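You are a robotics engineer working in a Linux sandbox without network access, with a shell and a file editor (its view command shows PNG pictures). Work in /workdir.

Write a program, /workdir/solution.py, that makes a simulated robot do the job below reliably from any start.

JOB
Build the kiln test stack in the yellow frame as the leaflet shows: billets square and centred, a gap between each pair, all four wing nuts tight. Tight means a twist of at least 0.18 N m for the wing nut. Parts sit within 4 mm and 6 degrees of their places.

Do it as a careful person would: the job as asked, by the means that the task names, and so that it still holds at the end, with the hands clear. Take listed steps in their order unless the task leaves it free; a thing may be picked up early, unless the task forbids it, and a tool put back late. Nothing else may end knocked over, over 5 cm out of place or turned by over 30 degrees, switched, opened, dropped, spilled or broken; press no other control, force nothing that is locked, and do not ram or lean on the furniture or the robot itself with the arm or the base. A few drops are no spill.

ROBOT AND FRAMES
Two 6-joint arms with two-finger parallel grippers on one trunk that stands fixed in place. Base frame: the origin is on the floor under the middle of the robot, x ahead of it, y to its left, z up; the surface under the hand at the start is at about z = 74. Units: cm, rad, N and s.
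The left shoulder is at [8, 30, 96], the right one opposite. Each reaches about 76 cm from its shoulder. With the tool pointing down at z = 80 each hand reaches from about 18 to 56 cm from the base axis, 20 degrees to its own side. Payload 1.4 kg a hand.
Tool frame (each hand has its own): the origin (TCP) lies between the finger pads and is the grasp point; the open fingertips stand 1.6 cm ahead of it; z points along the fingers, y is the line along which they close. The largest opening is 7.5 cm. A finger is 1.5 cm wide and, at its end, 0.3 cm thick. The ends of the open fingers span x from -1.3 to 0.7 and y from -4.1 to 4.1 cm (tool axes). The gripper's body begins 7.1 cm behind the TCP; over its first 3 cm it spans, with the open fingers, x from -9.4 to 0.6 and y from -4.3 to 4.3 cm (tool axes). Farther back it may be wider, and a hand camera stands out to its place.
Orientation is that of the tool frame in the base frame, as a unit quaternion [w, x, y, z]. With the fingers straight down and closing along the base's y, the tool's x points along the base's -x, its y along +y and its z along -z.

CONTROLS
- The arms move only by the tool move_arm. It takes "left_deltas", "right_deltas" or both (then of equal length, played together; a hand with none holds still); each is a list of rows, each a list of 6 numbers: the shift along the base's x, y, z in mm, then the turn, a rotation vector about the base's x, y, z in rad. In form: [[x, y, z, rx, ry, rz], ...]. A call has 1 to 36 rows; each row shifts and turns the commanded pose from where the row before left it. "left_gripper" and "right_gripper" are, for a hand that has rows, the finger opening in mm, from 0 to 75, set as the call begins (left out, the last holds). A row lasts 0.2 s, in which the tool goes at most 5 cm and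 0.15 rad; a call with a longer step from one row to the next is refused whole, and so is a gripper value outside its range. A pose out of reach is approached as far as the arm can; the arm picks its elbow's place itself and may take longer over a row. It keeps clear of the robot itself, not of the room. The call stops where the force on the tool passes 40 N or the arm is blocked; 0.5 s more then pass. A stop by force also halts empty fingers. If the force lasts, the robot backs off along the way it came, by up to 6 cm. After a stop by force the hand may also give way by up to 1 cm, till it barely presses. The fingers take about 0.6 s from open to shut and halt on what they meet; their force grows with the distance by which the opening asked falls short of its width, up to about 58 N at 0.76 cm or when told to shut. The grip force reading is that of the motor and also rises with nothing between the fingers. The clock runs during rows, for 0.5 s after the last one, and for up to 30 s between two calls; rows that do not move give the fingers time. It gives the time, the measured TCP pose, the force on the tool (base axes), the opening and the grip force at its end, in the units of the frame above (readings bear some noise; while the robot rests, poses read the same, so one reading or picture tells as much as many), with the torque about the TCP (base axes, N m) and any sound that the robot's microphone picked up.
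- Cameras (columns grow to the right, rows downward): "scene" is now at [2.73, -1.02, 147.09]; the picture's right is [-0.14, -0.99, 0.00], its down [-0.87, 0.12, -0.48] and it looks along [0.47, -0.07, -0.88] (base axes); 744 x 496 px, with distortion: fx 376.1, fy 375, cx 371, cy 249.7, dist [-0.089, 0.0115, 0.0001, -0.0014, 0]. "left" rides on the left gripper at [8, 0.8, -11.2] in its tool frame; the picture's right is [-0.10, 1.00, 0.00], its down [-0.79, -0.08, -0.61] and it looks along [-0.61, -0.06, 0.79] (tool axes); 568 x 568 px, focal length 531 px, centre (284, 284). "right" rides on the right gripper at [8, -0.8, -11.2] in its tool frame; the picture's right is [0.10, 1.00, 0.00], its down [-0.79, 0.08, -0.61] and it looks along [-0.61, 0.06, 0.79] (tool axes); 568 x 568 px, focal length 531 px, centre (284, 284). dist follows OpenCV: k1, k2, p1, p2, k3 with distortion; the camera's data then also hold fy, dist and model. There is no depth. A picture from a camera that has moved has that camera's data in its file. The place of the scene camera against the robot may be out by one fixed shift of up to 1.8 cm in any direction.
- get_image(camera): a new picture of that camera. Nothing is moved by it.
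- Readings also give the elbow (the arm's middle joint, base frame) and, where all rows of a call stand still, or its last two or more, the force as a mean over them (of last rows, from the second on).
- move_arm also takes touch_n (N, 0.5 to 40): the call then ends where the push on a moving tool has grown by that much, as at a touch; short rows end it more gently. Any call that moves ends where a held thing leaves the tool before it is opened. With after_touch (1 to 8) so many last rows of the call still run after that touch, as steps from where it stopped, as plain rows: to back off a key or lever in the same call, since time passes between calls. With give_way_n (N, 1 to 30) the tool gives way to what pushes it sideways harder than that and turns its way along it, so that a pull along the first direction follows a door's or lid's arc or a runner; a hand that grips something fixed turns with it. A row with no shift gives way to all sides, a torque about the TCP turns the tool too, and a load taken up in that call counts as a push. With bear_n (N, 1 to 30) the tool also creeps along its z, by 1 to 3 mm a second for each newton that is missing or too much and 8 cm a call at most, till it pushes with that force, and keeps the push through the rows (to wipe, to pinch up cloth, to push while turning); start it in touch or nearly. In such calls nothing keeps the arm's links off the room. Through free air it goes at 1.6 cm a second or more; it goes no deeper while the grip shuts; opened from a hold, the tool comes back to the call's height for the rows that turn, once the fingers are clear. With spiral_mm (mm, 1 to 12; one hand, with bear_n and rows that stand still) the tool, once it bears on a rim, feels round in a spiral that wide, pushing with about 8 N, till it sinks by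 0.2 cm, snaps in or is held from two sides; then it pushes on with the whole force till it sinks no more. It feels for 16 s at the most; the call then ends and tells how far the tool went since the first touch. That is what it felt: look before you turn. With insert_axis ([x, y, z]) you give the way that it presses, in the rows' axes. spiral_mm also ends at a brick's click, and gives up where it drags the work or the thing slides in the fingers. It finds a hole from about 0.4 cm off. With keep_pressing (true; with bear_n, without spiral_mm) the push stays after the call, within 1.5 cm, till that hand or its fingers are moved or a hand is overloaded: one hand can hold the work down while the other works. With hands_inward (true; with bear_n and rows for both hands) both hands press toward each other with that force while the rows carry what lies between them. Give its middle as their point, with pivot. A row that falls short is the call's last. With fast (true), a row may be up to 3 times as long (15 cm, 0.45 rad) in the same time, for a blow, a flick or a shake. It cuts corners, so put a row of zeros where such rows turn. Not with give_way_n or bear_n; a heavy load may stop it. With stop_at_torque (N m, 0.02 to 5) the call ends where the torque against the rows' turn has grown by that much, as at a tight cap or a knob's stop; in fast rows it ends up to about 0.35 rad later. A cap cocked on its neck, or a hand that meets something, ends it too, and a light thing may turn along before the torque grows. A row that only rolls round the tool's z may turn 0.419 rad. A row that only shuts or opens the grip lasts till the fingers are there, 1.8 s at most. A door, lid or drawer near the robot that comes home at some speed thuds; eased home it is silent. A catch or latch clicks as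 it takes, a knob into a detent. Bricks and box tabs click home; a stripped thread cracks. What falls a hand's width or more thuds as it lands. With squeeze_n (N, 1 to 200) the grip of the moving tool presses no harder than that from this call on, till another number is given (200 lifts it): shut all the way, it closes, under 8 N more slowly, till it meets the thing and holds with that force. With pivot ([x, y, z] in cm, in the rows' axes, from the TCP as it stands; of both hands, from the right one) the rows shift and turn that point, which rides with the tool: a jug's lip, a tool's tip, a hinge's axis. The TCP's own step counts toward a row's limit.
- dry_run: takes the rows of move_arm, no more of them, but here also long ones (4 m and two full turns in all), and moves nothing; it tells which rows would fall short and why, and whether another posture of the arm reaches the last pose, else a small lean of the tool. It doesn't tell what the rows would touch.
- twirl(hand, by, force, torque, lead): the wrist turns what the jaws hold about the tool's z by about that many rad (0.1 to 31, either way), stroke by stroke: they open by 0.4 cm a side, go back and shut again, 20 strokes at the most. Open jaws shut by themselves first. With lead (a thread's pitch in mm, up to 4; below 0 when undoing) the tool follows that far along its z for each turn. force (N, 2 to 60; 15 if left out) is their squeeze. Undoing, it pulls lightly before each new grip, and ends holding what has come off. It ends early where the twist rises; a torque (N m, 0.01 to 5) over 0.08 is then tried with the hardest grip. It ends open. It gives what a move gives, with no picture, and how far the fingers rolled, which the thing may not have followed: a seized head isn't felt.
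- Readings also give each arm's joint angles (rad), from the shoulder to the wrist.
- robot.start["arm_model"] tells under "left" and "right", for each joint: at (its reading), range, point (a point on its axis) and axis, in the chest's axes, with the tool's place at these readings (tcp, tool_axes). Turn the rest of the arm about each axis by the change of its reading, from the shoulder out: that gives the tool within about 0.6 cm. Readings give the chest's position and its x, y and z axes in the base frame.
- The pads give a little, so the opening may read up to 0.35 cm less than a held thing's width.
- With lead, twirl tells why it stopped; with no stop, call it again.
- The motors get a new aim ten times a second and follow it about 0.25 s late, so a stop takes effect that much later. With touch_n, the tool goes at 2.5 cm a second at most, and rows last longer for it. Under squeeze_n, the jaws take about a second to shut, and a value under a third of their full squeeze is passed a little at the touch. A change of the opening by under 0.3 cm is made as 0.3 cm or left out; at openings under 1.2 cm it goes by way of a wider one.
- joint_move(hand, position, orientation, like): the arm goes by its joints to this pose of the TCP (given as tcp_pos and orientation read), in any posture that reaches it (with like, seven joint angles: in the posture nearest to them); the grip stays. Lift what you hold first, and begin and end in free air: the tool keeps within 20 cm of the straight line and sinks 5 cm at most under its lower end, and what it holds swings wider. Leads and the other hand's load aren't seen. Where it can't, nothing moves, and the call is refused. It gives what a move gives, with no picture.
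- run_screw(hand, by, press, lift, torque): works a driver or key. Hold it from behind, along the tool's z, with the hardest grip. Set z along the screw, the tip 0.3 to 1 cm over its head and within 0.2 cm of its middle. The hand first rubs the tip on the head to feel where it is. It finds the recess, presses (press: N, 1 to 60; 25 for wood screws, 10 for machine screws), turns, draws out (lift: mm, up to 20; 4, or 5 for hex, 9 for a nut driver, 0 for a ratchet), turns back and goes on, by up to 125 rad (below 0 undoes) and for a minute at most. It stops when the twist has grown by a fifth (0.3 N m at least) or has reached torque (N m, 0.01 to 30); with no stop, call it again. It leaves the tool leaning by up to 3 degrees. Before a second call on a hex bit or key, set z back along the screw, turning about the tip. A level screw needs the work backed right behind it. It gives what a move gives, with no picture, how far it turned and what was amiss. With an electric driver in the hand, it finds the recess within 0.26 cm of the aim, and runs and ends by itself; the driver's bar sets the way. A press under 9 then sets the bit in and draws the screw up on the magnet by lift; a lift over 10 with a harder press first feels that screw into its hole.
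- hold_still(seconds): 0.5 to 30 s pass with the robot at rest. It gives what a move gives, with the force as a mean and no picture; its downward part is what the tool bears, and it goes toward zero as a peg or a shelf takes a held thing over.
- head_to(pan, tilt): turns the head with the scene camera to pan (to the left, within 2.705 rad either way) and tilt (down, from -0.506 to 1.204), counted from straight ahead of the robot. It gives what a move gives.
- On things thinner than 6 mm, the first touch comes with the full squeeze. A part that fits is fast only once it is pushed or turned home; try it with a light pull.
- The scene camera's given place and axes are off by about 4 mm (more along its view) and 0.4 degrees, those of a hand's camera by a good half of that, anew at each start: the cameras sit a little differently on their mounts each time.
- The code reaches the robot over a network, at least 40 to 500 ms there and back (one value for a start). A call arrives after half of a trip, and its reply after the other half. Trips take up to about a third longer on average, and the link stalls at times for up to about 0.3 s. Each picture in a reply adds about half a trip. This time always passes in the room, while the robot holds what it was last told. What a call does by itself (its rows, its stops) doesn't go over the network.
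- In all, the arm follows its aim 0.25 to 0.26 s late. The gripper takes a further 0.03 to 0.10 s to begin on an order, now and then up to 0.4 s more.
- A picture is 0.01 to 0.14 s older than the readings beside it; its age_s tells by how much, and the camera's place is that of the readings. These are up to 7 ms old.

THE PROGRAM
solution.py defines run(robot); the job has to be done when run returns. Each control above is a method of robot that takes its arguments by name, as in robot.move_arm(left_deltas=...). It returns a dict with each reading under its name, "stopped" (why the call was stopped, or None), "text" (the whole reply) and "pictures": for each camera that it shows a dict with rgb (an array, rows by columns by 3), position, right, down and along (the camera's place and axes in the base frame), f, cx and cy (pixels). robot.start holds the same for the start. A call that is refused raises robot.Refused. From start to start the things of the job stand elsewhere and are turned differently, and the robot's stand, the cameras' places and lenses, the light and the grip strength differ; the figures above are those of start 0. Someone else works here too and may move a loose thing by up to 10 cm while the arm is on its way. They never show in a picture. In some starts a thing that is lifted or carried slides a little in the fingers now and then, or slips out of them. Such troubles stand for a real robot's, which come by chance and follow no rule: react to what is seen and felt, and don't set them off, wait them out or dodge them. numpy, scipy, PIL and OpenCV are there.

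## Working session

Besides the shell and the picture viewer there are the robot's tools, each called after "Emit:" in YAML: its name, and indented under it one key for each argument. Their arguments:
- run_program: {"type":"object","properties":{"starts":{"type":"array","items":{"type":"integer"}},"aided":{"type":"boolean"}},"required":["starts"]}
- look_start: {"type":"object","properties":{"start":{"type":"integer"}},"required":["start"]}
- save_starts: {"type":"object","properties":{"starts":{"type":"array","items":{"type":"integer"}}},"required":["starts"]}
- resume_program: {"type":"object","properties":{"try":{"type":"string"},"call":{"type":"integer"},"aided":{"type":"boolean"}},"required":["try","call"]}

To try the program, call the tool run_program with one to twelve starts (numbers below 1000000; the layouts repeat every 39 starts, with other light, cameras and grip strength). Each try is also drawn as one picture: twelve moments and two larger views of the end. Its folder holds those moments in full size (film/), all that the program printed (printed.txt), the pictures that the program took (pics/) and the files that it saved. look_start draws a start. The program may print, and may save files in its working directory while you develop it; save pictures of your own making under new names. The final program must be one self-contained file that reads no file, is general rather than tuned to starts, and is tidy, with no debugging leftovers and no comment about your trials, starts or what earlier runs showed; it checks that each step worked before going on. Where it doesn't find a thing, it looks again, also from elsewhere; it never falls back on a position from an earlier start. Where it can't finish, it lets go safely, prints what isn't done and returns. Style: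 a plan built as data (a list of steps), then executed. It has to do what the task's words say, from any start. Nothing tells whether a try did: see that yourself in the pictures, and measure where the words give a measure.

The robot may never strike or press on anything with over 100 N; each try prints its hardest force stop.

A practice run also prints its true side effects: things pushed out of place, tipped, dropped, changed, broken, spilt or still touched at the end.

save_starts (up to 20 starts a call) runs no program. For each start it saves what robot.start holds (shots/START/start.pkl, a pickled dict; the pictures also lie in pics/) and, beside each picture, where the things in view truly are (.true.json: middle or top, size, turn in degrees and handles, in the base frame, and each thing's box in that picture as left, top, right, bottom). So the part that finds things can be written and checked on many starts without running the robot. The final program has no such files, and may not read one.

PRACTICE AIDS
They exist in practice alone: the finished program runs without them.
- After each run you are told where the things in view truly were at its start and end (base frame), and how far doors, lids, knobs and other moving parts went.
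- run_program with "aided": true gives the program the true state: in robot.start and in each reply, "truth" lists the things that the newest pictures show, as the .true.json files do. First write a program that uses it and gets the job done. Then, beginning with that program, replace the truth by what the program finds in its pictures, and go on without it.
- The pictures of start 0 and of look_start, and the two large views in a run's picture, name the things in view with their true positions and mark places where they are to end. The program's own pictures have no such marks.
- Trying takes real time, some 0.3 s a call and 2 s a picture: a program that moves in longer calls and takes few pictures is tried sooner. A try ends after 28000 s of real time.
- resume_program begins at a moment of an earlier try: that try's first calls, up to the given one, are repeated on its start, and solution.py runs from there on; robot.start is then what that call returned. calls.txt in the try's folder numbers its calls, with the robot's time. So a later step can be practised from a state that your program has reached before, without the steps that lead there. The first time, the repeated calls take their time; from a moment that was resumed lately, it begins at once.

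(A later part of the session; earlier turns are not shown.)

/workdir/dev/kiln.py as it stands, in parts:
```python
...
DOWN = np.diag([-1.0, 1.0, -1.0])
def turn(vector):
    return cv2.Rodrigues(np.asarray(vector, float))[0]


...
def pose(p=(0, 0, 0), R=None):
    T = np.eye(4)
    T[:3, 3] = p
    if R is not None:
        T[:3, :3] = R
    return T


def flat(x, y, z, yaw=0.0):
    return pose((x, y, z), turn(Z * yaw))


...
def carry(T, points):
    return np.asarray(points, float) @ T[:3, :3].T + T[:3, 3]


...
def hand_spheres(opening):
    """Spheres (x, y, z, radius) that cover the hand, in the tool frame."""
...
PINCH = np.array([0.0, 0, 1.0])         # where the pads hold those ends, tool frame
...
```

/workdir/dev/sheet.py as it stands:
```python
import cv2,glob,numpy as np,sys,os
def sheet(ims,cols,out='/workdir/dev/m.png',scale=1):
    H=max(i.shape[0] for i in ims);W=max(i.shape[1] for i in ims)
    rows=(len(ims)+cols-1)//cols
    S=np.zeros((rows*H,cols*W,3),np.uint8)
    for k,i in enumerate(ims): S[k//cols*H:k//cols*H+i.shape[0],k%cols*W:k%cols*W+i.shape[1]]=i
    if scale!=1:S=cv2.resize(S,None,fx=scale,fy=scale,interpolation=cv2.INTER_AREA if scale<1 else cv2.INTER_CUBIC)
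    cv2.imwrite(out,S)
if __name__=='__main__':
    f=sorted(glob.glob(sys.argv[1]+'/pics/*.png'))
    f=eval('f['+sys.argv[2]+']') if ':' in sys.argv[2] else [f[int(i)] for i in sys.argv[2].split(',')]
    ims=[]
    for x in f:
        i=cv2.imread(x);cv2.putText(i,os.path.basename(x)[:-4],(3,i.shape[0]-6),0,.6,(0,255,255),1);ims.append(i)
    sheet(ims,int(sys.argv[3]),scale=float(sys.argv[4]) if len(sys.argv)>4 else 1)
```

```bash
cd /workdir/dev; ls ../runs/005_start0/pics/*.png | head -30; python - <<'E'
from dbg import *
for p in(-.6,-.5,-.45,-.4,.6,.7,.75,.8,.85):
    T=flat(0,0,0)@pose((0,0,.85),turn(-Y*p)@DOWN)@pose(-PINCH); s=hand_spheres(5.2); z=carry(T,s[:,:3])[:,2]-s[:,3]
    print(p,z[s[:,2]>0.5].min().round(2),z[(s[:,2]<-1)].min().round(2),z[(s[:,2]<-4)].min().round(2),carry(T,[(.63,0,1.5),(-.47,0,1.5),(-1.73,0,.05)])[:,2])
E
python - <<'E'
import cv2,glob
f=sorted(glob.glob('/workdir/runs/016_start39/pics/*right.png'))[-1]
im=cv2.imread(f); cv2.imwrite('/workdir/dev/m.png',cv2.resize(cv2.convertScaleAbs(im[100:440,20:540][::-1,::-1],alpha=1.2),None,fx=2,fy=2,interpolation=cv2.INTER_CUBIC))
E
```

```text
../runs/005_start0/pics/000_left.png
../runs/005_start0/pics/000_right.png
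../runs/005_start0/pics/000_scene.png
../runs/005_start0/pics/005_right.png
../runs/005_start0/pics/007_right.png
../runs/005_start0/pics/009_right.png
../runs/005_start0/pics/011_right.png
../runs/005_start0/pics/013_right.png
../runs/005_start0/pics/017_scene.png
-0.6 0.21 -0.34 -0.34 [0.79 0.17 0.66]
-0.5 0.23 0.69 0.69 [0.71 0.19 0.85]
-0.45 0.23 1.21 1.21 [0.67 0.2  0.95]
-0.4 0.24 1.72 1.72 [0.63 0.21 1.05]
0.6 0.1 2.71 4.68 [0.08 0.7  2.61]
0.7 0.08 2.52 4.0 [0.06 0.77 2.69]
0.75 0.07 2.41 3.28 [0.05 0.8  2.72]
0.8 0.06 2.3 2.56 [0.05 0.84 2.75]
0.85 0.06 1.82 1.82 [0.05 0.87 2.78]
```

View /workdir/dev/m.png

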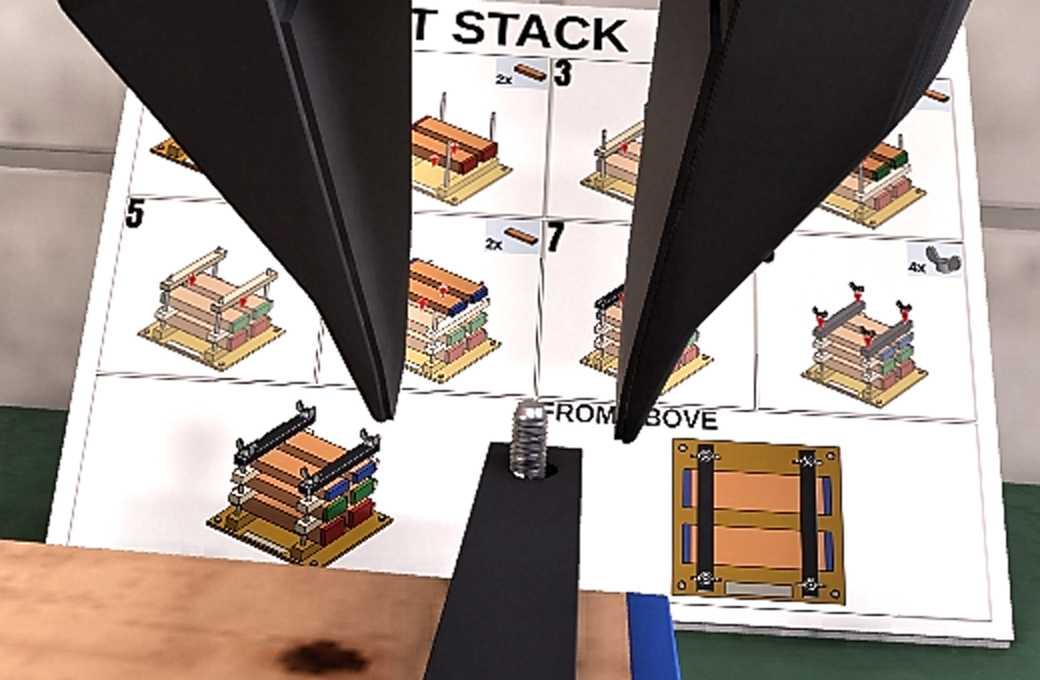

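```bash
cd /workdir; wc -l src/*.py dev/*.py; cat dev/mk.sh; cat src/a_geometry.py src/b_shapes.py
```

```text
   101 src/a_geometry.py
   166 src/b_shapes.py
   220 src/c_vision.py
   169 src/d_finding.py
   337 src/e_arm.py
   101 src/f_room.py
   167 src/g_scene.py
   225 src/h_parts.py
   149 src/i_nearer.py
   129 src/j_nuts.py
    17 src/z_plan.py
    10 dev/a1.py
    30 dev/b0.py
    38 dev/dbg.py
    22 dev/k1.py
  1781 dev/kiln.py
    71 dev/lib.py
    14 dev/main_run.py
     8 dev/mont.py
    16 dev/n1.py
    25 dev/n2.py
     8 dev/n3.py
    24 dev/n4.py
    32 dev/n5.py
     4 dev/ov.py
    19 dev/p1.py
     9 dev/p2.py
    16 dev/p3.py
    17 dev/p4.py
     7 dev/p5.py
    31 dev/p6.py
    29 dev/p7.py
     7 dev/p8.py
    43 dev/runner.py
    15 dev/sheet.py
    11 dev/stats.py
    15 dev/t1.py
    48 dev/t10.py
    30 dev/t11.py
    21 dev/t12.py
    42 dev/t2.py
    27 dev/t3.py
    12 dev/t4.py
    18 dev/t5.py
    25 dev/t6.py
    12 dev/t7.py
    38 dev/t8.py
    14 dev/t9.py
    48 dev/wrap.py
    12 dev/xn.py
     9 dev/z.py
  4439 total
#!/bin/bash
cat /workdir/src/*.py > /workdir/dev/kiln.py
"""Builds the kiln test stack: billets, stickers, clamp bars and wing nuts.

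Lengths are in cm and angles in rad. A pose is a 4 x 4 matrix in the base frame.
"""
import functools
import itertools

import cv2
import numpy as np
from scipy.spatial import ConvexHull
from scipy.spatial.transform import Rotation


def note(*values, **more):  # DEV
    pass  # DEV


# ---------------------------------------------------------------- poses

X, Y, Z = np.eye(3)
DOWN = np.diag([-1.0, 1.0, -1.0])


def turn(vector):
    return cv2.Rodrigues(np.asarray(vector, float))[0]


def turn_vector(R):
    return Rotation.from_matrix(R).as_rotvec()


def pose(p=(0, 0, 0), R=None):
    T = np.eye(4)
    T[:3, 3] = p
    if R is not None:
        T[:3, :3] = R
    return T


def flat(x, y, z, yaw=0.0):
    return pose((x, y, z), turn(Z * yaw))


def inverse(T):
    return pose(-T[:3, :3].T @ T[:3, 3], T[:3, :3].T)


def carry(T, points):
    return np.asarray(points, float) @ T[:3, :3].T + T[:3, 3]


def nudged(T, twist):
    """T shifted by twist[:3] and turned about its own origin by twist[3:]."""
    return pose(T[:3, 3] + twist[:3], turn(twist[3:]) @ T[:3, :3])


def shifted(T, shift):
    return pose(T[:3, 3] + shift, T[:3, :3])


def raised(T, height):
    return shifted(T, Z * height)


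def twist_between(start, end):
    return np.r_[end[:3, 3] - start[:3, 3], turn_vector(end[:3, :3] @ start[:3, :3].T)]


def yaw_of(T):
    return np.arctan2(T[1, 0], T[0, 0])


def wrapped(angle, period=2 * np.pi):
    return (angle + period / 2) % period - period / 2


def norm(vector):
    return float(np.linalg.norm(vector))


def unit(vectors):
    return vectors / np.maximum(np.linalg.norm(vectors, axis=-1, keepdims=True), 1e-9)


def heading(angles):
    return np.stack([np.cos(angles), np.sin(angles), np.zeros_like(angles)], -1)


def circle(count):
    return heading(np.arange(count) * 2 * np.pi / count)


def cross_matrix(v):
    return np.array([[0, -v[2], v[1]], [v[2], 0, -v[0]], [-v[1], v[0], 0]])


def spread(shift, angle):
    """Covariance of a twist from its standard deviations."""
    return np.diag(np.r_[np.broadcast_to(shift, 3), np.broadcast_to(angle, 3)] ** 2.0)


# ---------------------------------------------------------------- the things of the job

TABLE = 74.0
PLATE = (10.5, 11.5, 0.6)           # half length, half width, thickness
RAIL = (9.8, 1.1, 2.6)              # half length, half width, top
LABEL = (-10.0, -8.4, 4.5)          # from x, to x, half width
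ROD_X, ROD_Y, ROD_RADIUS, ROD_TOP = 8.2, 7.0, 0.4, 16.3
THREAD = 1.8
HOLE_RADIUS = 0.5
BILLET = (20.0, 5.2)
PAINT = 0.8
STRIP = (19.6, 2.2)
HEIGHT = {"red": 3.0, "green": 2.4, "blue": 1.8, "sticker": 1.6, "bar": 1.8}
HUB = (0.86, 0.71, 1.04)            # radius below, radius above, height
BORE = 0.41
WING = [(0.82, 0.27), (1.7, 0.6), (2.0, 1.25), (2.0, 1.9), (1.7, 2.2), (1.22, 2.1), (0.71, 1.04)]
WING_HALF = 0.2


class Shape:
    """Boxes (two corners), upright posts (x, y, two heights, two radii), rings (x, y, z,
    radius, side seen from), painted lines on a top face and wings (outlines in x and z)."""

    def __init__(self, boxes=(), posts=(), rings=(), lines=(), wings=()):
        self.boxes = np.array(boxes, float).reshape(-1, 2, 3)
        self.posts, self.rings, self.lines, self.wings = posts, rings, lines, wings
        bodies = [list(itertools.product(*box.T)) for box in self.boxes]
        bodies += [np.vstack([(x, y, z0) + r0 * circle(12), (x, y, z1) + r1 * circle(12)]) for x, y, z0, z1, r0, r1 in posts]
        bodies += [np.vstack([wing - WING_HALF * Y, wing + WING_HALF * Y]) for wing in wings]
        self.solids = np.array([(np.min(body, 0), np.max(body, 0)) for body in bodies])
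        self.hulls = [np.unique(ConvexHull(body).equations.round(5), axis=0) for body in bodies]

    def segments(self, eye):
        for box in self.boxes:
            facing = np.array([eye < box[0], eye > box[1]])
            for axis, i, j in itertools.product(range(3), (0, 1), (0, 1)):
                u, v = (axis + 1) % 3, (axis + 2) % 3
                if facing[i, u] or facing[j, v]:
                    ends = box.copy()
                    ends[:, u], ends[:, v] = box[i, u], box[j, v]
                    yield ends
        for x, y, z0, z1, r0, r1 in self.posts:
            side = unit(np.cross(Z, eye - (x, y, 0)))
            for sign in (-1, 1):
                yield np.array([(x, y, z0) + sign * r0 * side, (x, y, z1) + sign * r1 * side])
        for line in self.lines:
            if eye[2] > line[0][2]:
                yield np.array(line, float)
        for wing in self.wings:
            middle = np.mean(wing, 0)
            for a, b in zip(wing, wing[1:]):
                outward = np.cross(b - a, Y)
                rim_shows = (outward @ (eye - a)) * (outward @ (a - middle)) > 0
                for y in (-WING_HALF, WING_HALF):
                    if rim_shows or (eye[1] - y) * y > 0:
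                        yield np.array([a + y * Y, b + y * Y])

    def outline(self, eye, step):
        """Points on the edges that face the eye, with their directions."""
        points, tangents = [], []
        for a, b in self.segments(eye):
            count = max(2, int(norm(b - a) / step))
            points.append(a + (b - a) * ((np.arange(count) + 0.5) / count)[:, None])
            tangents.append(np.tile(unit(b - a), (count, 1)))
        for x, y, z, radius, side in self.rings:
            if (eye[2] - z) * side >= 0:
                outward = circle(max(8, int(9 * radius / step)))
                points.append((x, y, z) + radius * outward)
                tangents.append(np.cross(Z, outward))
        return np.vstack(points), np.vstack(tangents)


def block(length, width, low, high, x=0.0, y=0.0):
    return (x - length / 2, y - width / 2, low), (x + length / 2, y + width / 2, high)


def frame_shape():
    x0, x1, half = LABEL
    label = [(x0, -half, PLATE[2]), (x0, half, PLATE[2]), (x1, half, PLATE[2]), (x1, -half, PLATE[2])]
    rods = [(sx * ROD_X, sy * ROD_Y) for sx in (-1, 1) for sy in (-1, 1)]
    return Shape(
        boxes=[block(2 * PLATE[0], 2 * PLATE[1], 0, PLATE[2])]
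        + [block(2 * RAIL[0], 2 * RAIL[1], PLATE[2], RAIL[2], y=side * ROD_Y) for side in (-1, 1)],
        posts=[(x, y, low, high, ROD_RADIUS, ROD_RADIUS) for x, y in rods
               for low, high in ((RAIL[2], ROD_TOP - THREAD), (ROD_TOP - THREAD, ROD_TOP - 0.1))],
        rings=[(x, y, ROD_TOP, ROD_RADIUS - 0.1, 1) for x, y in rods],
        lines=list(zip(label, label[1:] + label[:1])))


def billet_shape(height):
    x, y = BILLET[0] / 2 - PAINT, BILLET[1] / 2
    return Shape(boxes=[block(*BILLET, -height / 2, height / 2)],
                 lines=[[(end * x, -y, height / 2), (end * x, y, height / 2)] for end in (-1, 1)])


def strip_shape(height):
    return Shape(boxes=[block(*STRIP, -height / 2, height / 2)],
                 rings=[(end * ROD_X, 0, height / 2, HOLE_RADIUS, 1) for end in (-1, 1)])


def nut_shape():
    low, high, height = HUB
    return Shape(posts=[(0, 0, 0, height, low, high)],
                 rings=[(0, 0, 0, low, 0), (0, 0, height, high, 0), (0, 0, 0, BORE, -1), (0, 0, height, BORE, 1)],
                 wings=[np.array([(side * r, 0, z) for r, z in WING]) for side in (-1, 1)])


class Fingertips:
    """The outline of both fingers' ends in the tool frame, as a hand camera sees it."""

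    hulls = ()
    CORNERS = np.array([(0.57, 0.01, 1.48), (0.65, 0.26, 1.49), (-0.47, 0.01, 1.47),
                        (-1.73, 0.0, 0.05), (0.64, 0.71, -0.95), (-3.94, 0.15, -2.42)])

    def __init__(self, opening):
        self.opening = opening

    def outline(self, eye, step):
        points, tangents = [], []
        for side, (i, j, count) in itertools.product((-1, 1), ((0, 1, 4), (0, 2, 7), (2, 3, 10), (1, 4, 16), (3, 5, 8))):
            a, b = (self.CORNERS[[i, j]] + Y * self.opening / 2) * (1, side, 1)
            points.append(a + (b - a) * ((np.arange(count) + 0.5) / count)[:, None])
            tangents.append(np.tile(unit(b - a), (count, 1)))
        return np.vstack(points), np.vstack(tangents)


SHAPES = {"frame": frame_shape(), "nut": nut_shape(),
          **{kind: billet_shape(HEIGHT[kind]) for kind in ("red", "green", "blue")},
          **{kind: strip_shape(HEIGHT[kind]) for kind in ("sticker", "bar")}}
NUT_ANY_WAY = Shape(boxes=[block(3.6, 3.6, 0, 2.2)])


class Thing:
    """A part, or something in the way. A long part's x runs along it, from its middle.
    A nut's origin is the middle of its underside, and its x runs along the wings."""

    def __init__(self, kind, T, shape=None):
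        self.kind, self.T, self.shape = kind, T, shape or SHAPES[kind]
        self.placed = False

    def distance(self, points):
        """Distance of the points from this thing, below 0 inside it."""
        local = carry(inverse(self.T), points)
        nearest = np.inf
        for low, high in self.shape.solids:
            outside = np.abs(local - (low + high) / 2) - (high - low) / 2
            inside = np.minimum(outside.max(-1), 0)
            nearest = np.minimum(nearest, np.sqrt((np.maximum(outside, 0) ** 2).sum(-1)) + inside)
        return nearest

    def covers(self, eye, points, margin=0.0):
        """Which of the points this thing hides from the eye."""
        into = inverse(self.T)
        start = carry(into, points)
        way = carry(into, eye) - start
        hidden = np.zeros(len(points), bool)
        for planes in self.shape.hulls:
            normals = planes[:, :3].T
            outside = start @ normals + planes[:, 3] + 0.01 - margin * (1 - np.abs(normals[2]))
            rate = way @ normals
            crossing = -outside / np.where(np.abs(rate) < 1e-9, 1e-9, rate)
            enter, leave = np.where(rate <= -1e-9, crossing, 0).max(1), np.where(rate > -1e-9, crossing, 1).min(1)
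            hidden |= np.maximum(enter, 0) < leave
        return hidden
```

```bash
cd /workdir; cat src/c_vision.py src/d_finding.py
```

```text
# ---------------------------------------------------------------- pictures

class View:
    """A picture with the pose of its camera and a mask of what the robot hides in it."""

    def __init__(self, picture):
        self.rgb = np.asarray(picture["rgb"], np.float32)
        axes = np.array([picture["right"], picture["down"], picture["along"]]).T
        self.T = pose(picture["position"], Rotation.from_matrix(axes).as_matrix())
        self.focal = np.array([picture["f"], picture.get("fy", picture["f"])])
        self.centre = np.array([picture["cx"], picture["cy"]]) - 0.5
        self.dist = np.array(picture.get("dist", np.zeros(5)), float)
        self.hidden = np.zeros(self.rgb.shape[:2], np.uint8)
        self.smooth = cv2.GaussianBlur(self.rgb, (0, 0), 0.7)
        self.floor = 0.15 * float(np.percentile(self.rgb, 90))
        self.edge_maps = {}

    def project(self, points):
        local = carry(inverse(self.T), points)
        xy = local[..., :2] / np.maximum(local[..., 2:], 0.5)
        if self.dist.any():
            k1, k2, p1, p2, k3 = self.dist
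            x, y = xy[..., 0], xy[..., 1]
            r2 = np.minimum(x * x + y * y, 2.5)
            radial = 1 + r2 * (k1 + r2 * (k2 + r2 * k3))
            xy = np.stack([x * radial + 2 * p1 * x * y + p2 * (r2 + 2 * x * x),
                           y * radial + p1 * (r2 + 2 * y * y) + 2 * p2 * x * y], -1)
        return xy * self.focal + self.centre

    def rays(self, pixels):
        xy = (np.asarray(pixels, float).reshape(-1, 1, 2) - self.centre) / self.focal
        xy = cv2.undistortPoints(xy, np.eye(3), self.dist).reshape(-1, 2)
        return np.c_[xy, np.ones(len(xy))] @ self.T[:3, :3].T

    def on_level(self, pixels, z):
        rays, eye = self.rays(pixels), self.T[:3, 3]
        return eye + rays * ((z - eye[2]) / np.minimum(rays[:, 2:], -1e-3))

    def shows(self, points, margin=3):
        pixels = self.project(points)
        limit = np.array(self.hidden.shape[::-1]) - 1 - margin
        inside = ((pixels >= margin) & (pixels <= limit)).all(-1)
        inside &= (points - self.T[:3, 3]) @ self.T[:3, 2] > 2
        return inside & (look_up(self.hidden, pixels) == 0)

    def paint(self, mask, corners):
        """Marks in a mask what the convex body with these corners covers."""
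        if ((corners - self.T[:3, 3]) @ self.T[:3, 2]).max() > 1:
            cv2.fillConvexPoly(mask, cv2.convexHull(np.rint(self.project(corners)).astype(np.int32)), 1)

    def pixel_motion(self, points):
        """How the pixels of these points move as the points move (N x 2 x 3)."""
        here = self.project(points)
        return np.stack([(self.project(points + 0.01 * axis) - here) / 0.01 for axis in (X, Y, Z)], -1)

    def edge_map(self, blur):
        """Edge direction as a doubled angle, scaled from 0 (no edge) to 1 (clear edge)."""
        if blur not in self.edge_maps:
            if blur == 0:
                tone = np.log(self.smooth + self.floor)
                gx, gy = (cv2.Sobel(tone, cv2.CV_32F, *order, scale=0.125) for order in ((1, 0), (0, 1)))
                xx, yy, xy = (gx * gx).sum(2), (gy * gy).sum(2), (gx * gy).sum(2)
                found = np.dstack([xx - yy, 2 * xy]) / (xx + yy + 0.07 ** 2)[..., None]
                found[self.hidden > 0] = 0
            else:
                found = cv2.GaussianBlur(self.edge_map(0), (0, 0), blur)
            self.edge_maps[blur] = found
        return self.edge_maps[blur]


def look_up(image, pixels):
    columns = np.clip(np.rint(pixels[..., 0]).astype(int), 0, image.shape[1] - 1)
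    rows = np.clip(np.rint(pixels[..., 1]).astype(int), 0, image.shape[0] - 1)
    return image[rows, columns]


def interpolate(image, pixels):
    pixels = pixels.astype(np.float32)
    return cv2.remap(image, pixels[..., 0], pixels[..., 1], cv2.INTER_LINEAR, borderMode=cv2.BORDER_REPLICATE)


# ---------------------------------------------------------------- fitting shapes to edges

def sliding(thing, along, across, angle):
    """Covariance of a thing that may slide and turn on a level support."""
    axes = np.kron(np.eye(2), turn(Z * yaw_of(thing.T)))
    return axes @ spread((along, across, 0), (0, 0, angle)) @ axes.T


class Edges:
    """The edge points of one thing that a view should show."""

    def __init__(self, view, thing, others, spacing=5.0):
        eye = view.T[:3, 3]
        local_eye = carry(inverse(thing.T), eye)
        step = spacing * max(norm(local_eye), 8.0) / view.focal[0]
        points, tangents = thing.shape.outline(local_eye, step)
        points, tangents = carry(thing.T, points), tangents @ thing.T[:3, :3].T
        keep = view.shows(points)
        for other in {thing, *others}:
            keep[keep] = ~other.covers(eye, points[keep], 0.0 if other is thing else 0.08)
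        self.view, self.thing, self.points = view, thing, points[keep]
        self.pixels = view.project(self.points)
        self.motion = view.pixel_motion(self.points)
        self.along = unit(np.einsum("nij,nj->ni", self.motion, tangents[keep]))
        self.across = self.along[:, ::-1] * [1, -1]

    def jacobian(self, nodes):
        """Pixel motion per twist of each free camera or thing (N x 2 x 6 per node)."""
        result = np.zeros((len(self.points), 2, 6 * len(nodes)))
        for i, node in enumerate(nodes):
            sign = 1 if node is self.thing else -1 if node is self.view else 0
            if sign:
                arm = self.points - node.T[:3, 3]
                result[:, :, 6 * i:6 * i + 3] = sign * self.motion
                result[:, :, 6 * i + 3:6 * i + 6] = sign * np.cross(arm[:, None, :], self.motion)
        return result

    def agreement(self, blur, moves=0.0):
        """How well the picture's edges run along these, for each set of pixel moves."""
        nx, ny = self.across.T
        found = look_up(self.view.edge_map(blur), self.pixels + moves)
        return found[..., 0] * (nx * nx - ny * ny) + found[..., 1] * 2 * nx * ny

    def measure(self, reach):
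        """Offset across each edge point to the picture's nearby edge, and its trust."""
        if not len(self.points):
            return np.zeros(0), np.zeros(0)
        offsets = np.arange(-reach - 1.5, reach + 1.6, 0.5)
        line = self.pixels[:, None] + offsets[None, :, None] * self.across[:, None]
        colours = sum(interpolate(self.view.smooth, line + side * self.along[:, None]) for side in (-1, 0, 1)) / 3
        slope = np.linalg.norm(colours[:, 2:] - colours[:, :-2], axis=2)
        contrast = slope / (colours[:, 1:-1].mean(2) + self.view.floor)
        before, middle, after = slope[:, :-2], slope[:, 1:-1], slope[:, 2:]
        trust = contrast[:, 1:-1] ** 2 / (contrast[:, 1:-1] ** 2 + 0.08 ** 2)
        trust *= (middle >= before) & (middle > after)
        appeal = trust * np.sqrt(middle) * np.exp(-0.5 * (offsets[2:-2] / (0.7 * reach)) ** 2)
        pick = np.arange(len(line)), appeal.argmax(1)
        bend = np.minimum(before[pick] - 2 * middle[pick] + after[pick], -1e-6)
        fraction = np.clip(0.25 * (before[pick] - after[pick]) / bend, -0.25, 0.25)
        return offsets[2:-2][pick[1]] + fraction, trust[pick]


class Fit:
    """Moves free cameras and things till the modelled edges lie on those in the pictures.

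    free maps each camera or thing that may move to the covariance of its present pose.
    """

    def __init__(self, views, things, free, screens=(), spacing=5.0):
        self.views, self.things, self.spacing = views, things, spacing
        self.screens = [*things, *screens]
        self.nodes = list(free)
        self.start = [node.T.copy() for node in self.nodes]
        size = 6 * len(free)
        self.prior = np.zeros((size, size))
        for i, covariance in enumerate(free.values()):
            self.prior[6 * i:6 * i + 6, 6 * i:6 * i + 6] = covariance + 1e-10 * np.eye(6)
        self.information = np.zeros((size, size))
        self.matched = {}

    def edges(self, spacing):
        return [Edges(view, thing, self.screens, spacing) for view in self.views for thing in self.things]

    def moved(self):
        return np.concatenate([twist_between(T, node.T) for T, node in zip(self.start, self.nodes)])

    def move(self, twists):
        for node, twist in zip(self.nodes, twists.reshape(-1, 6)):
            node.T = nudged(node.T, twist)

    def search(self, sigmas=2.5):
        """Grid search along the three ways of moving that shift the edges most."""
        root = np.linalg.cholesky(self.prior)
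        limit = None
        while limit is None or limit > 2:
            sets = [edges for edges in self.edges(2 * self.spacing) if len(edges.points)]
            if not sets:
                break
            jacobians = [edges.jacobian(self.nodes) @ root for edges in sets]
            normal = np.vstack([np.einsum("ni,nij->nj", e.across, j) for e, j in zip(sets, jacobians)])
            power, ways = np.linalg.eigh(normal.T @ normal / len(normal))
            pixels, ways = np.sqrt(np.maximum(power[-3:], 1e-9)), ways[:, -3:]
            reach = np.minimum(sigmas * pixels, limit or np.inf)
            pitch = max(1.0, (np.prod(np.maximum(reach, reach.max() / 8)) / 700) ** (1 / 3))
            axes = [np.arange(-int(r / pitch), int(r / pitch) + 1) * pitch / p for r, p in zip(reach, pixels)]
            grid = np.stack(np.meshgrid(*axes), -1).reshape(-1, 3) @ ways.T
            blur = round(0.7 * pitch, 0)
            score = sum(e.agreement(blur, np.einsum("nij,gj->gni", j, grid, optimize=True)).sum(1)
                        for e, j in zip(sets, jacobians))
            total = grid + np.linalg.solve(root, self.moved())
            self.move(root @ grid[np.argmax(score * np.exp(-0.01 * (total ** 2).sum(1)))])
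            limit = min(2.5 * pitch, 0.6 * reach.max()) if pitch > 1 else 0
        return self

    def refine(self, reaches=(6, 4, 3, 2, 1.5)):
        stiffness = np.linalg.inv(self.prior)
        for reach in reaches:
            sets = self.edges(self.spacing)
            measured = [edges.measure(reach) for edges in sets]
            offset, trust = (np.concatenate(part) for part in zip(*measured))
            rows = np.vstack([np.einsum("ni,nij->nj", e.across, e.jacobian(self.nodes)) for e in sets])
            step, moved = np.zeros(len(stiffness)), self.moved()
            for scale in (reach, reach / 2, reach / 3):
                weight = trust / (1 + ((offset - rows @ step) / scale) ** 2) ** 2 / 1.5 ** 2
                self.information = rows.T @ (rows * weight[:, None])
                step = np.linalg.solve(self.information + stiffness, rows.T @ (weight * offset) - stiffness @ moved)
            self.move(step)
        self.matched = {thing: np.zeros(2) for thing in self.things}
        for edges, (offset, trust) in zip(sets, measured):
            self.matched[edges.thing] += ((trust > 0.3) & (np.abs(offset) < 1.2)).sum(), len(offset)
        self.covariance = np.linalg.inv(self.information + stiffness)
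        return self

    def support(self, *things):
        """The share of the expected edge points that were found, and how many that is."""
        found, expected = sum(self.matched[thing] for thing in things or self.things)
        return found / max(expected, 1), int(found)


# ---------------------------------------------------------------- finding things by colour

def between(value, low, high, soft=0.05):
    return np.clip(np.minimum(value - low, high - value) / (2 * soft) + 0.5, 0, 1)


def materials(view):
    """For each material a picture of how much each pixel looks like it, from 0 to 1."""
    tone = np.log(cv2.GaussianBlur(view.rgb, (0, 0), 0.9) + 4)
    light, red, blue = tone[..., 1], tone[..., 0] - tone[..., 1], tone[..., 2] - tone[..., 1]
    table = (red < -0.15) & (blue < -0.05) & (blue > -0.42) & (view.hidden == 0)
    if table.sum() > 2000:
        light = light - np.median(light[table])
        table_blue = np.median(blue[table])
    else:
        light, table_blue = light - np.median(light) + 0.3, -0.2
    return {
        "table": between(red, -2, -0.11) * between(blue, -0.5, 0.0),
        "yellow": between(red, 0.1, 0.7) * between(blue, -5, -0.68),
        "wood": between(red, 0.15, 0.72) * between(blue, -0.62, -0.11) * between(light, -0.3, 5),
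        "red": between(red - 0.5 * np.abs(blue), 0.6, 5),
        "green": between(red, -3, -0.2) * between(blue - table_blue, -2, -0.15),
        "blue": between(red, -3, 0.05) * between(blue, 0.33, 5),
        "sticker": between(red, 0.0, 0.27) * between(blue, -0.2, 0.08) * between(light, 0.3, 5, 0.15),
        "paper": between(red, -0.11, 0.3) * between(light, -0.3, 5, 0.15),
        "bar": between(red, -0.11, 0.3) * between(blue, -0.05, 0.45) * between(light, -5, -0.15, 0.15),
    }


def patterns(kind):
    """Patches (material, weight, x, y, length, width) that make up a thing's top face."""
    if kind == "frame":
        length, width = 2 * PLATE[0], 2 * PLATE[1]
        return [("yellow", 1.0, 0, 0, length, width)] + [
            ("yellow", -0.25, x, y, dx, dy) for s in (-1, 1)
            for x, y, dx, dy in ((s * (length / 2 + 1.5), 0, 2, width), (0, s * (width / 2 + 1.5), length, 2))]
    if kind == "leaflet":
        return [("paper", 0.5, 1, 0, 2, 42), ("paper", 0.5, 5, 0, 10, 46), ("paper", -0.8, -1.5, 0, 2, 42)]
    if kind in ("sticker", "bar"):
        length, width = STRIP
        return [(kind, 1.0, 0, 0, length, width - 0.4)] + [
            patch for s in (-1, 1) for patch in ((kind, -0.4, 0, s * (width / 2 + 1.8), length, 1.0),
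                                                 (kind, -0.1, s * (length / 2 + 1.0), 0, 1.5, width))]
    length, width = BILLET
    return [("wood", 0.5, 0, 0, length - 2, width - 0.4)] + [
        (kind, 0.35, s * (length / 2 - PAINT / 2), 0, PAINT, width - 0.6) for s in (-1, 1)]


def candidates(view, kind, top, area, count, yaws, cell=0.25):
    """Likely places (score, x, y, yaw) of a thing whose top face lies level at height top.

    area is (x, y, radius). The picture is warped to a plan view for each yaw and the
    thing's patches are summed over it."""
    looks = materials(view)
    size = 2 * int((area[2] + 14) / cell) + 1
    line = (np.arange(size) - size // 2) * cell
    gx, gy = np.meshgrid(line, line)
    ground = np.dstack([gx + area[0], gy + area[1], np.full_like(gx, top)])
    pixels, seen = view.project(ground), view.shows(ground, 0)
    parts = patterns(kind)
    plans = {name: np.where(seen, interpolate(looks[name].astype(np.float32), pixels), np.float32(0.3))
             for name in {part[0] for part in parts}}
    best, best_yaw = np.full((size, size), -1, np.float32), np.zeros((size, size))
    for yaw in yaws:
        warp = cv2.getRotationMatrix2D((size // 2, size // 2), np.degrees(yaw), 1)
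        turned = {name: cv2.warpAffine(plan, warp, (size, size)) for name, plan in plans.items()}
        score = np.zeros((size, size), np.float32)
        for name, weight, x, y, length, width in parts:
            mean = cv2.blur(turned[name], (int(length / cell) | 1, int(width / cell) | 1))
            score += weight * np.roll(mean, (-round(y / cell), -round(x / cell)), (0, 1))
        score = cv2.warpAffine(score, warp, (size, size), flags=cv2.WARP_INVERSE_MAP | cv2.INTER_LINEAR)
        best_yaw[score > best] = yaw
        best = np.maximum(best, score)
    best[np.hypot(gx, gy) > area[2]] = -1
    found = []
    for _ in range(count):
        at = np.unravel_index(best.argmax(), best.shape)
        x, y, yaw = gx[at], gy[at], best_yaw[at]
        found.append((float(best[at]), x + area[0], y + area[1], yaw))
        along, across = (gx - x) * np.cos(yaw) + (gy - y) * np.sin(yaw), (gy - y) * np.cos(yaw) - (gx - x) * np.sin(yaw)
        best[(np.abs(along) < 14) & (np.abs(across) < (2.2 if kind in ("sticker", "bar") else 4.5))] = -1
    return found


def overlaps(thing, others):
    middles = carry(thing.T, part_spheres(thing)[:, :3])
    return any(other.distance(middles).min() < (-0.7 if other.kind == "leaflet" else 0.2) for other in others)


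def find_long_parts(view, kind, count, known, area, table):
    """Up to count parts of a kind that lie flat on the table, by colour and then by edges."""
    found = []
    yaws = np.arange(0, np.pi, np.pi / 60)
    for score, x, y, yaw in candidates(view, kind, TABLE + HEIGHT[kind], area, count + 4, yaws, cell=1 / 3):
        part = Thing(kind, flat(x, y, TABLE + HEIGHT[kind] / 2, yaw))
        fit = Fit([view], [part], {part: sliding(part, 1.0, 0.4, 0.04)}, known, spacing=3).search().refine()
        support, points = fit.support()
        ends = carry(part.T, [(-9, 0, 0), (0, 0, 0), (9, 0, 0)])
        if score > 0.15 and support > 0.4 and points > 20 and table.on_table(ends, 2).sum() >= 2:
            found.append((score + support, part))
    parts = []
    for _, part in sorted(found, key=lambda entry: -entry[0]):
        if len(parts) < count and not overlaps(part, [*known, *parts]):
            parts.append(part)
    return parts


class TablePlan:
    """The table top as the scene camera shows it, on a grid."""

    CELL = 0.25

    def __init__(self, view, known):
        self.view = view
        gx, gy = np.meshgrid(np.arange(12, 95, self.CELL), np.arange(-95, 95, self.CELL), indexing="ij")
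        self.ground = np.dstack([gx, gy, np.full_like(gx, TABLE)])
        covered = np.zeros_like(view.hidden)
        for thing in known:
            for solid in thing.shape.solids:
                view.paint(covered, carry(thing.T, list(itertools.product(*solid.T))))
        pixels = view.project(self.ground)
        self.colours = interpolate(view.smooth, pixels)
        self.seen = view.shows(self.ground, 0) & (look_up(cv2.dilate(covered, np.ones((5, 5), np.uint8)), pixels) == 0)
        green = self.seen & (interpolate(materials(view)["table"].astype(np.float32), pixels) > 0.5)
        green = cv2.morphologyEx(green.astype(np.uint8), cv2.MORPH_OPEN, np.ones((9, 9), np.uint8))
        _, labels, stats, _ = cv2.connectedComponentsWithStats(green)
        pieces = 1 + np.flatnonzero(stats[1:, cv2.CC_STAT_AREA] * self.CELL ** 2 > 60)
        cells = np.argwhere(np.isin(labels, pieces))
        self.low, self.high = (self.ground[tuple(np.percentile(cells, p, 0).astype(int))][:2] for p in (0.05, 99.95))

    def on_table(self, points, margin=0.0):
        return ((points[..., :2] > self.low + margin) & (points[..., :2] < self.high - margin)).all(-1)

    def mean(self, values, where, size):
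        window = (int(size / self.CELL) | 1,) * 2
        share = cv2.blur(where.astype(np.float32), window)
        return cv2.blur((values * where).astype(np.float32), window) / np.maximum(share, 1e-3)

    def spots(self):
        """Small spots that stand out from the table around them: (score, place), the best first."""
        seen = self.seen & self.on_table(self.ground, 1.0)
        tone = np.log(self.colours + 6)
        change = np.zeros_like(tone)
        plain = seen
        for _ in range(2):
            change = tone - np.dstack([self.mean(tone[..., i], plain, 7) for i in range(3)])
            plain = seen & (np.abs(change).max(2) < 0.2)
        bright = np.maximum(change[..., 0], 2 * (change[..., 0] - change[..., 1]))
        odd = np.clip(bright / 0.4 - 0.4, 0, 1) + 0.3 * np.clip(-change[..., 1] / 0.3 - 0.5, 0, 1)
        odd *= seen & (self.mean(plain, seen, 7) > 0.3)
        inner, outer = (self.mean(odd, np.ones_like(seen), size) * size ** 2 for size in (4, 9))
        score = inner - 0.6 * (outer - inner)
        found = []
        while len(found) < 8 and score.max() > 0.4:
            at = np.unravel_index(score.argmax(), score.shape)
            near = np.linalg.norm(self.ground - self.ground[at], axis=2)
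            middle = np.average(self.ground[near < 3], 0, odd[near < 3])
            found.append((float(score[at]), self.view.on_level(self.view.project(middle), TABLE + 1.0)[0]))
            score[near < 3.5] = 0
        return found


def find_leaflet(view, frame):
    """The space taken by the leaflet, which leans back from its foot behind the frame."""
    x, y, _ = frame.T[:3, 3]
    score, x, y, _ = candidates(view, "leaflet", TABLE, (x + 26, y, 15), 1, [0.0], cell=0.5)[0]
    return obstacle("leaflet", (x, y - 22, TABLE), (x + 12, y + 22, TABLE + 29)) if score > 0.2 else None
```

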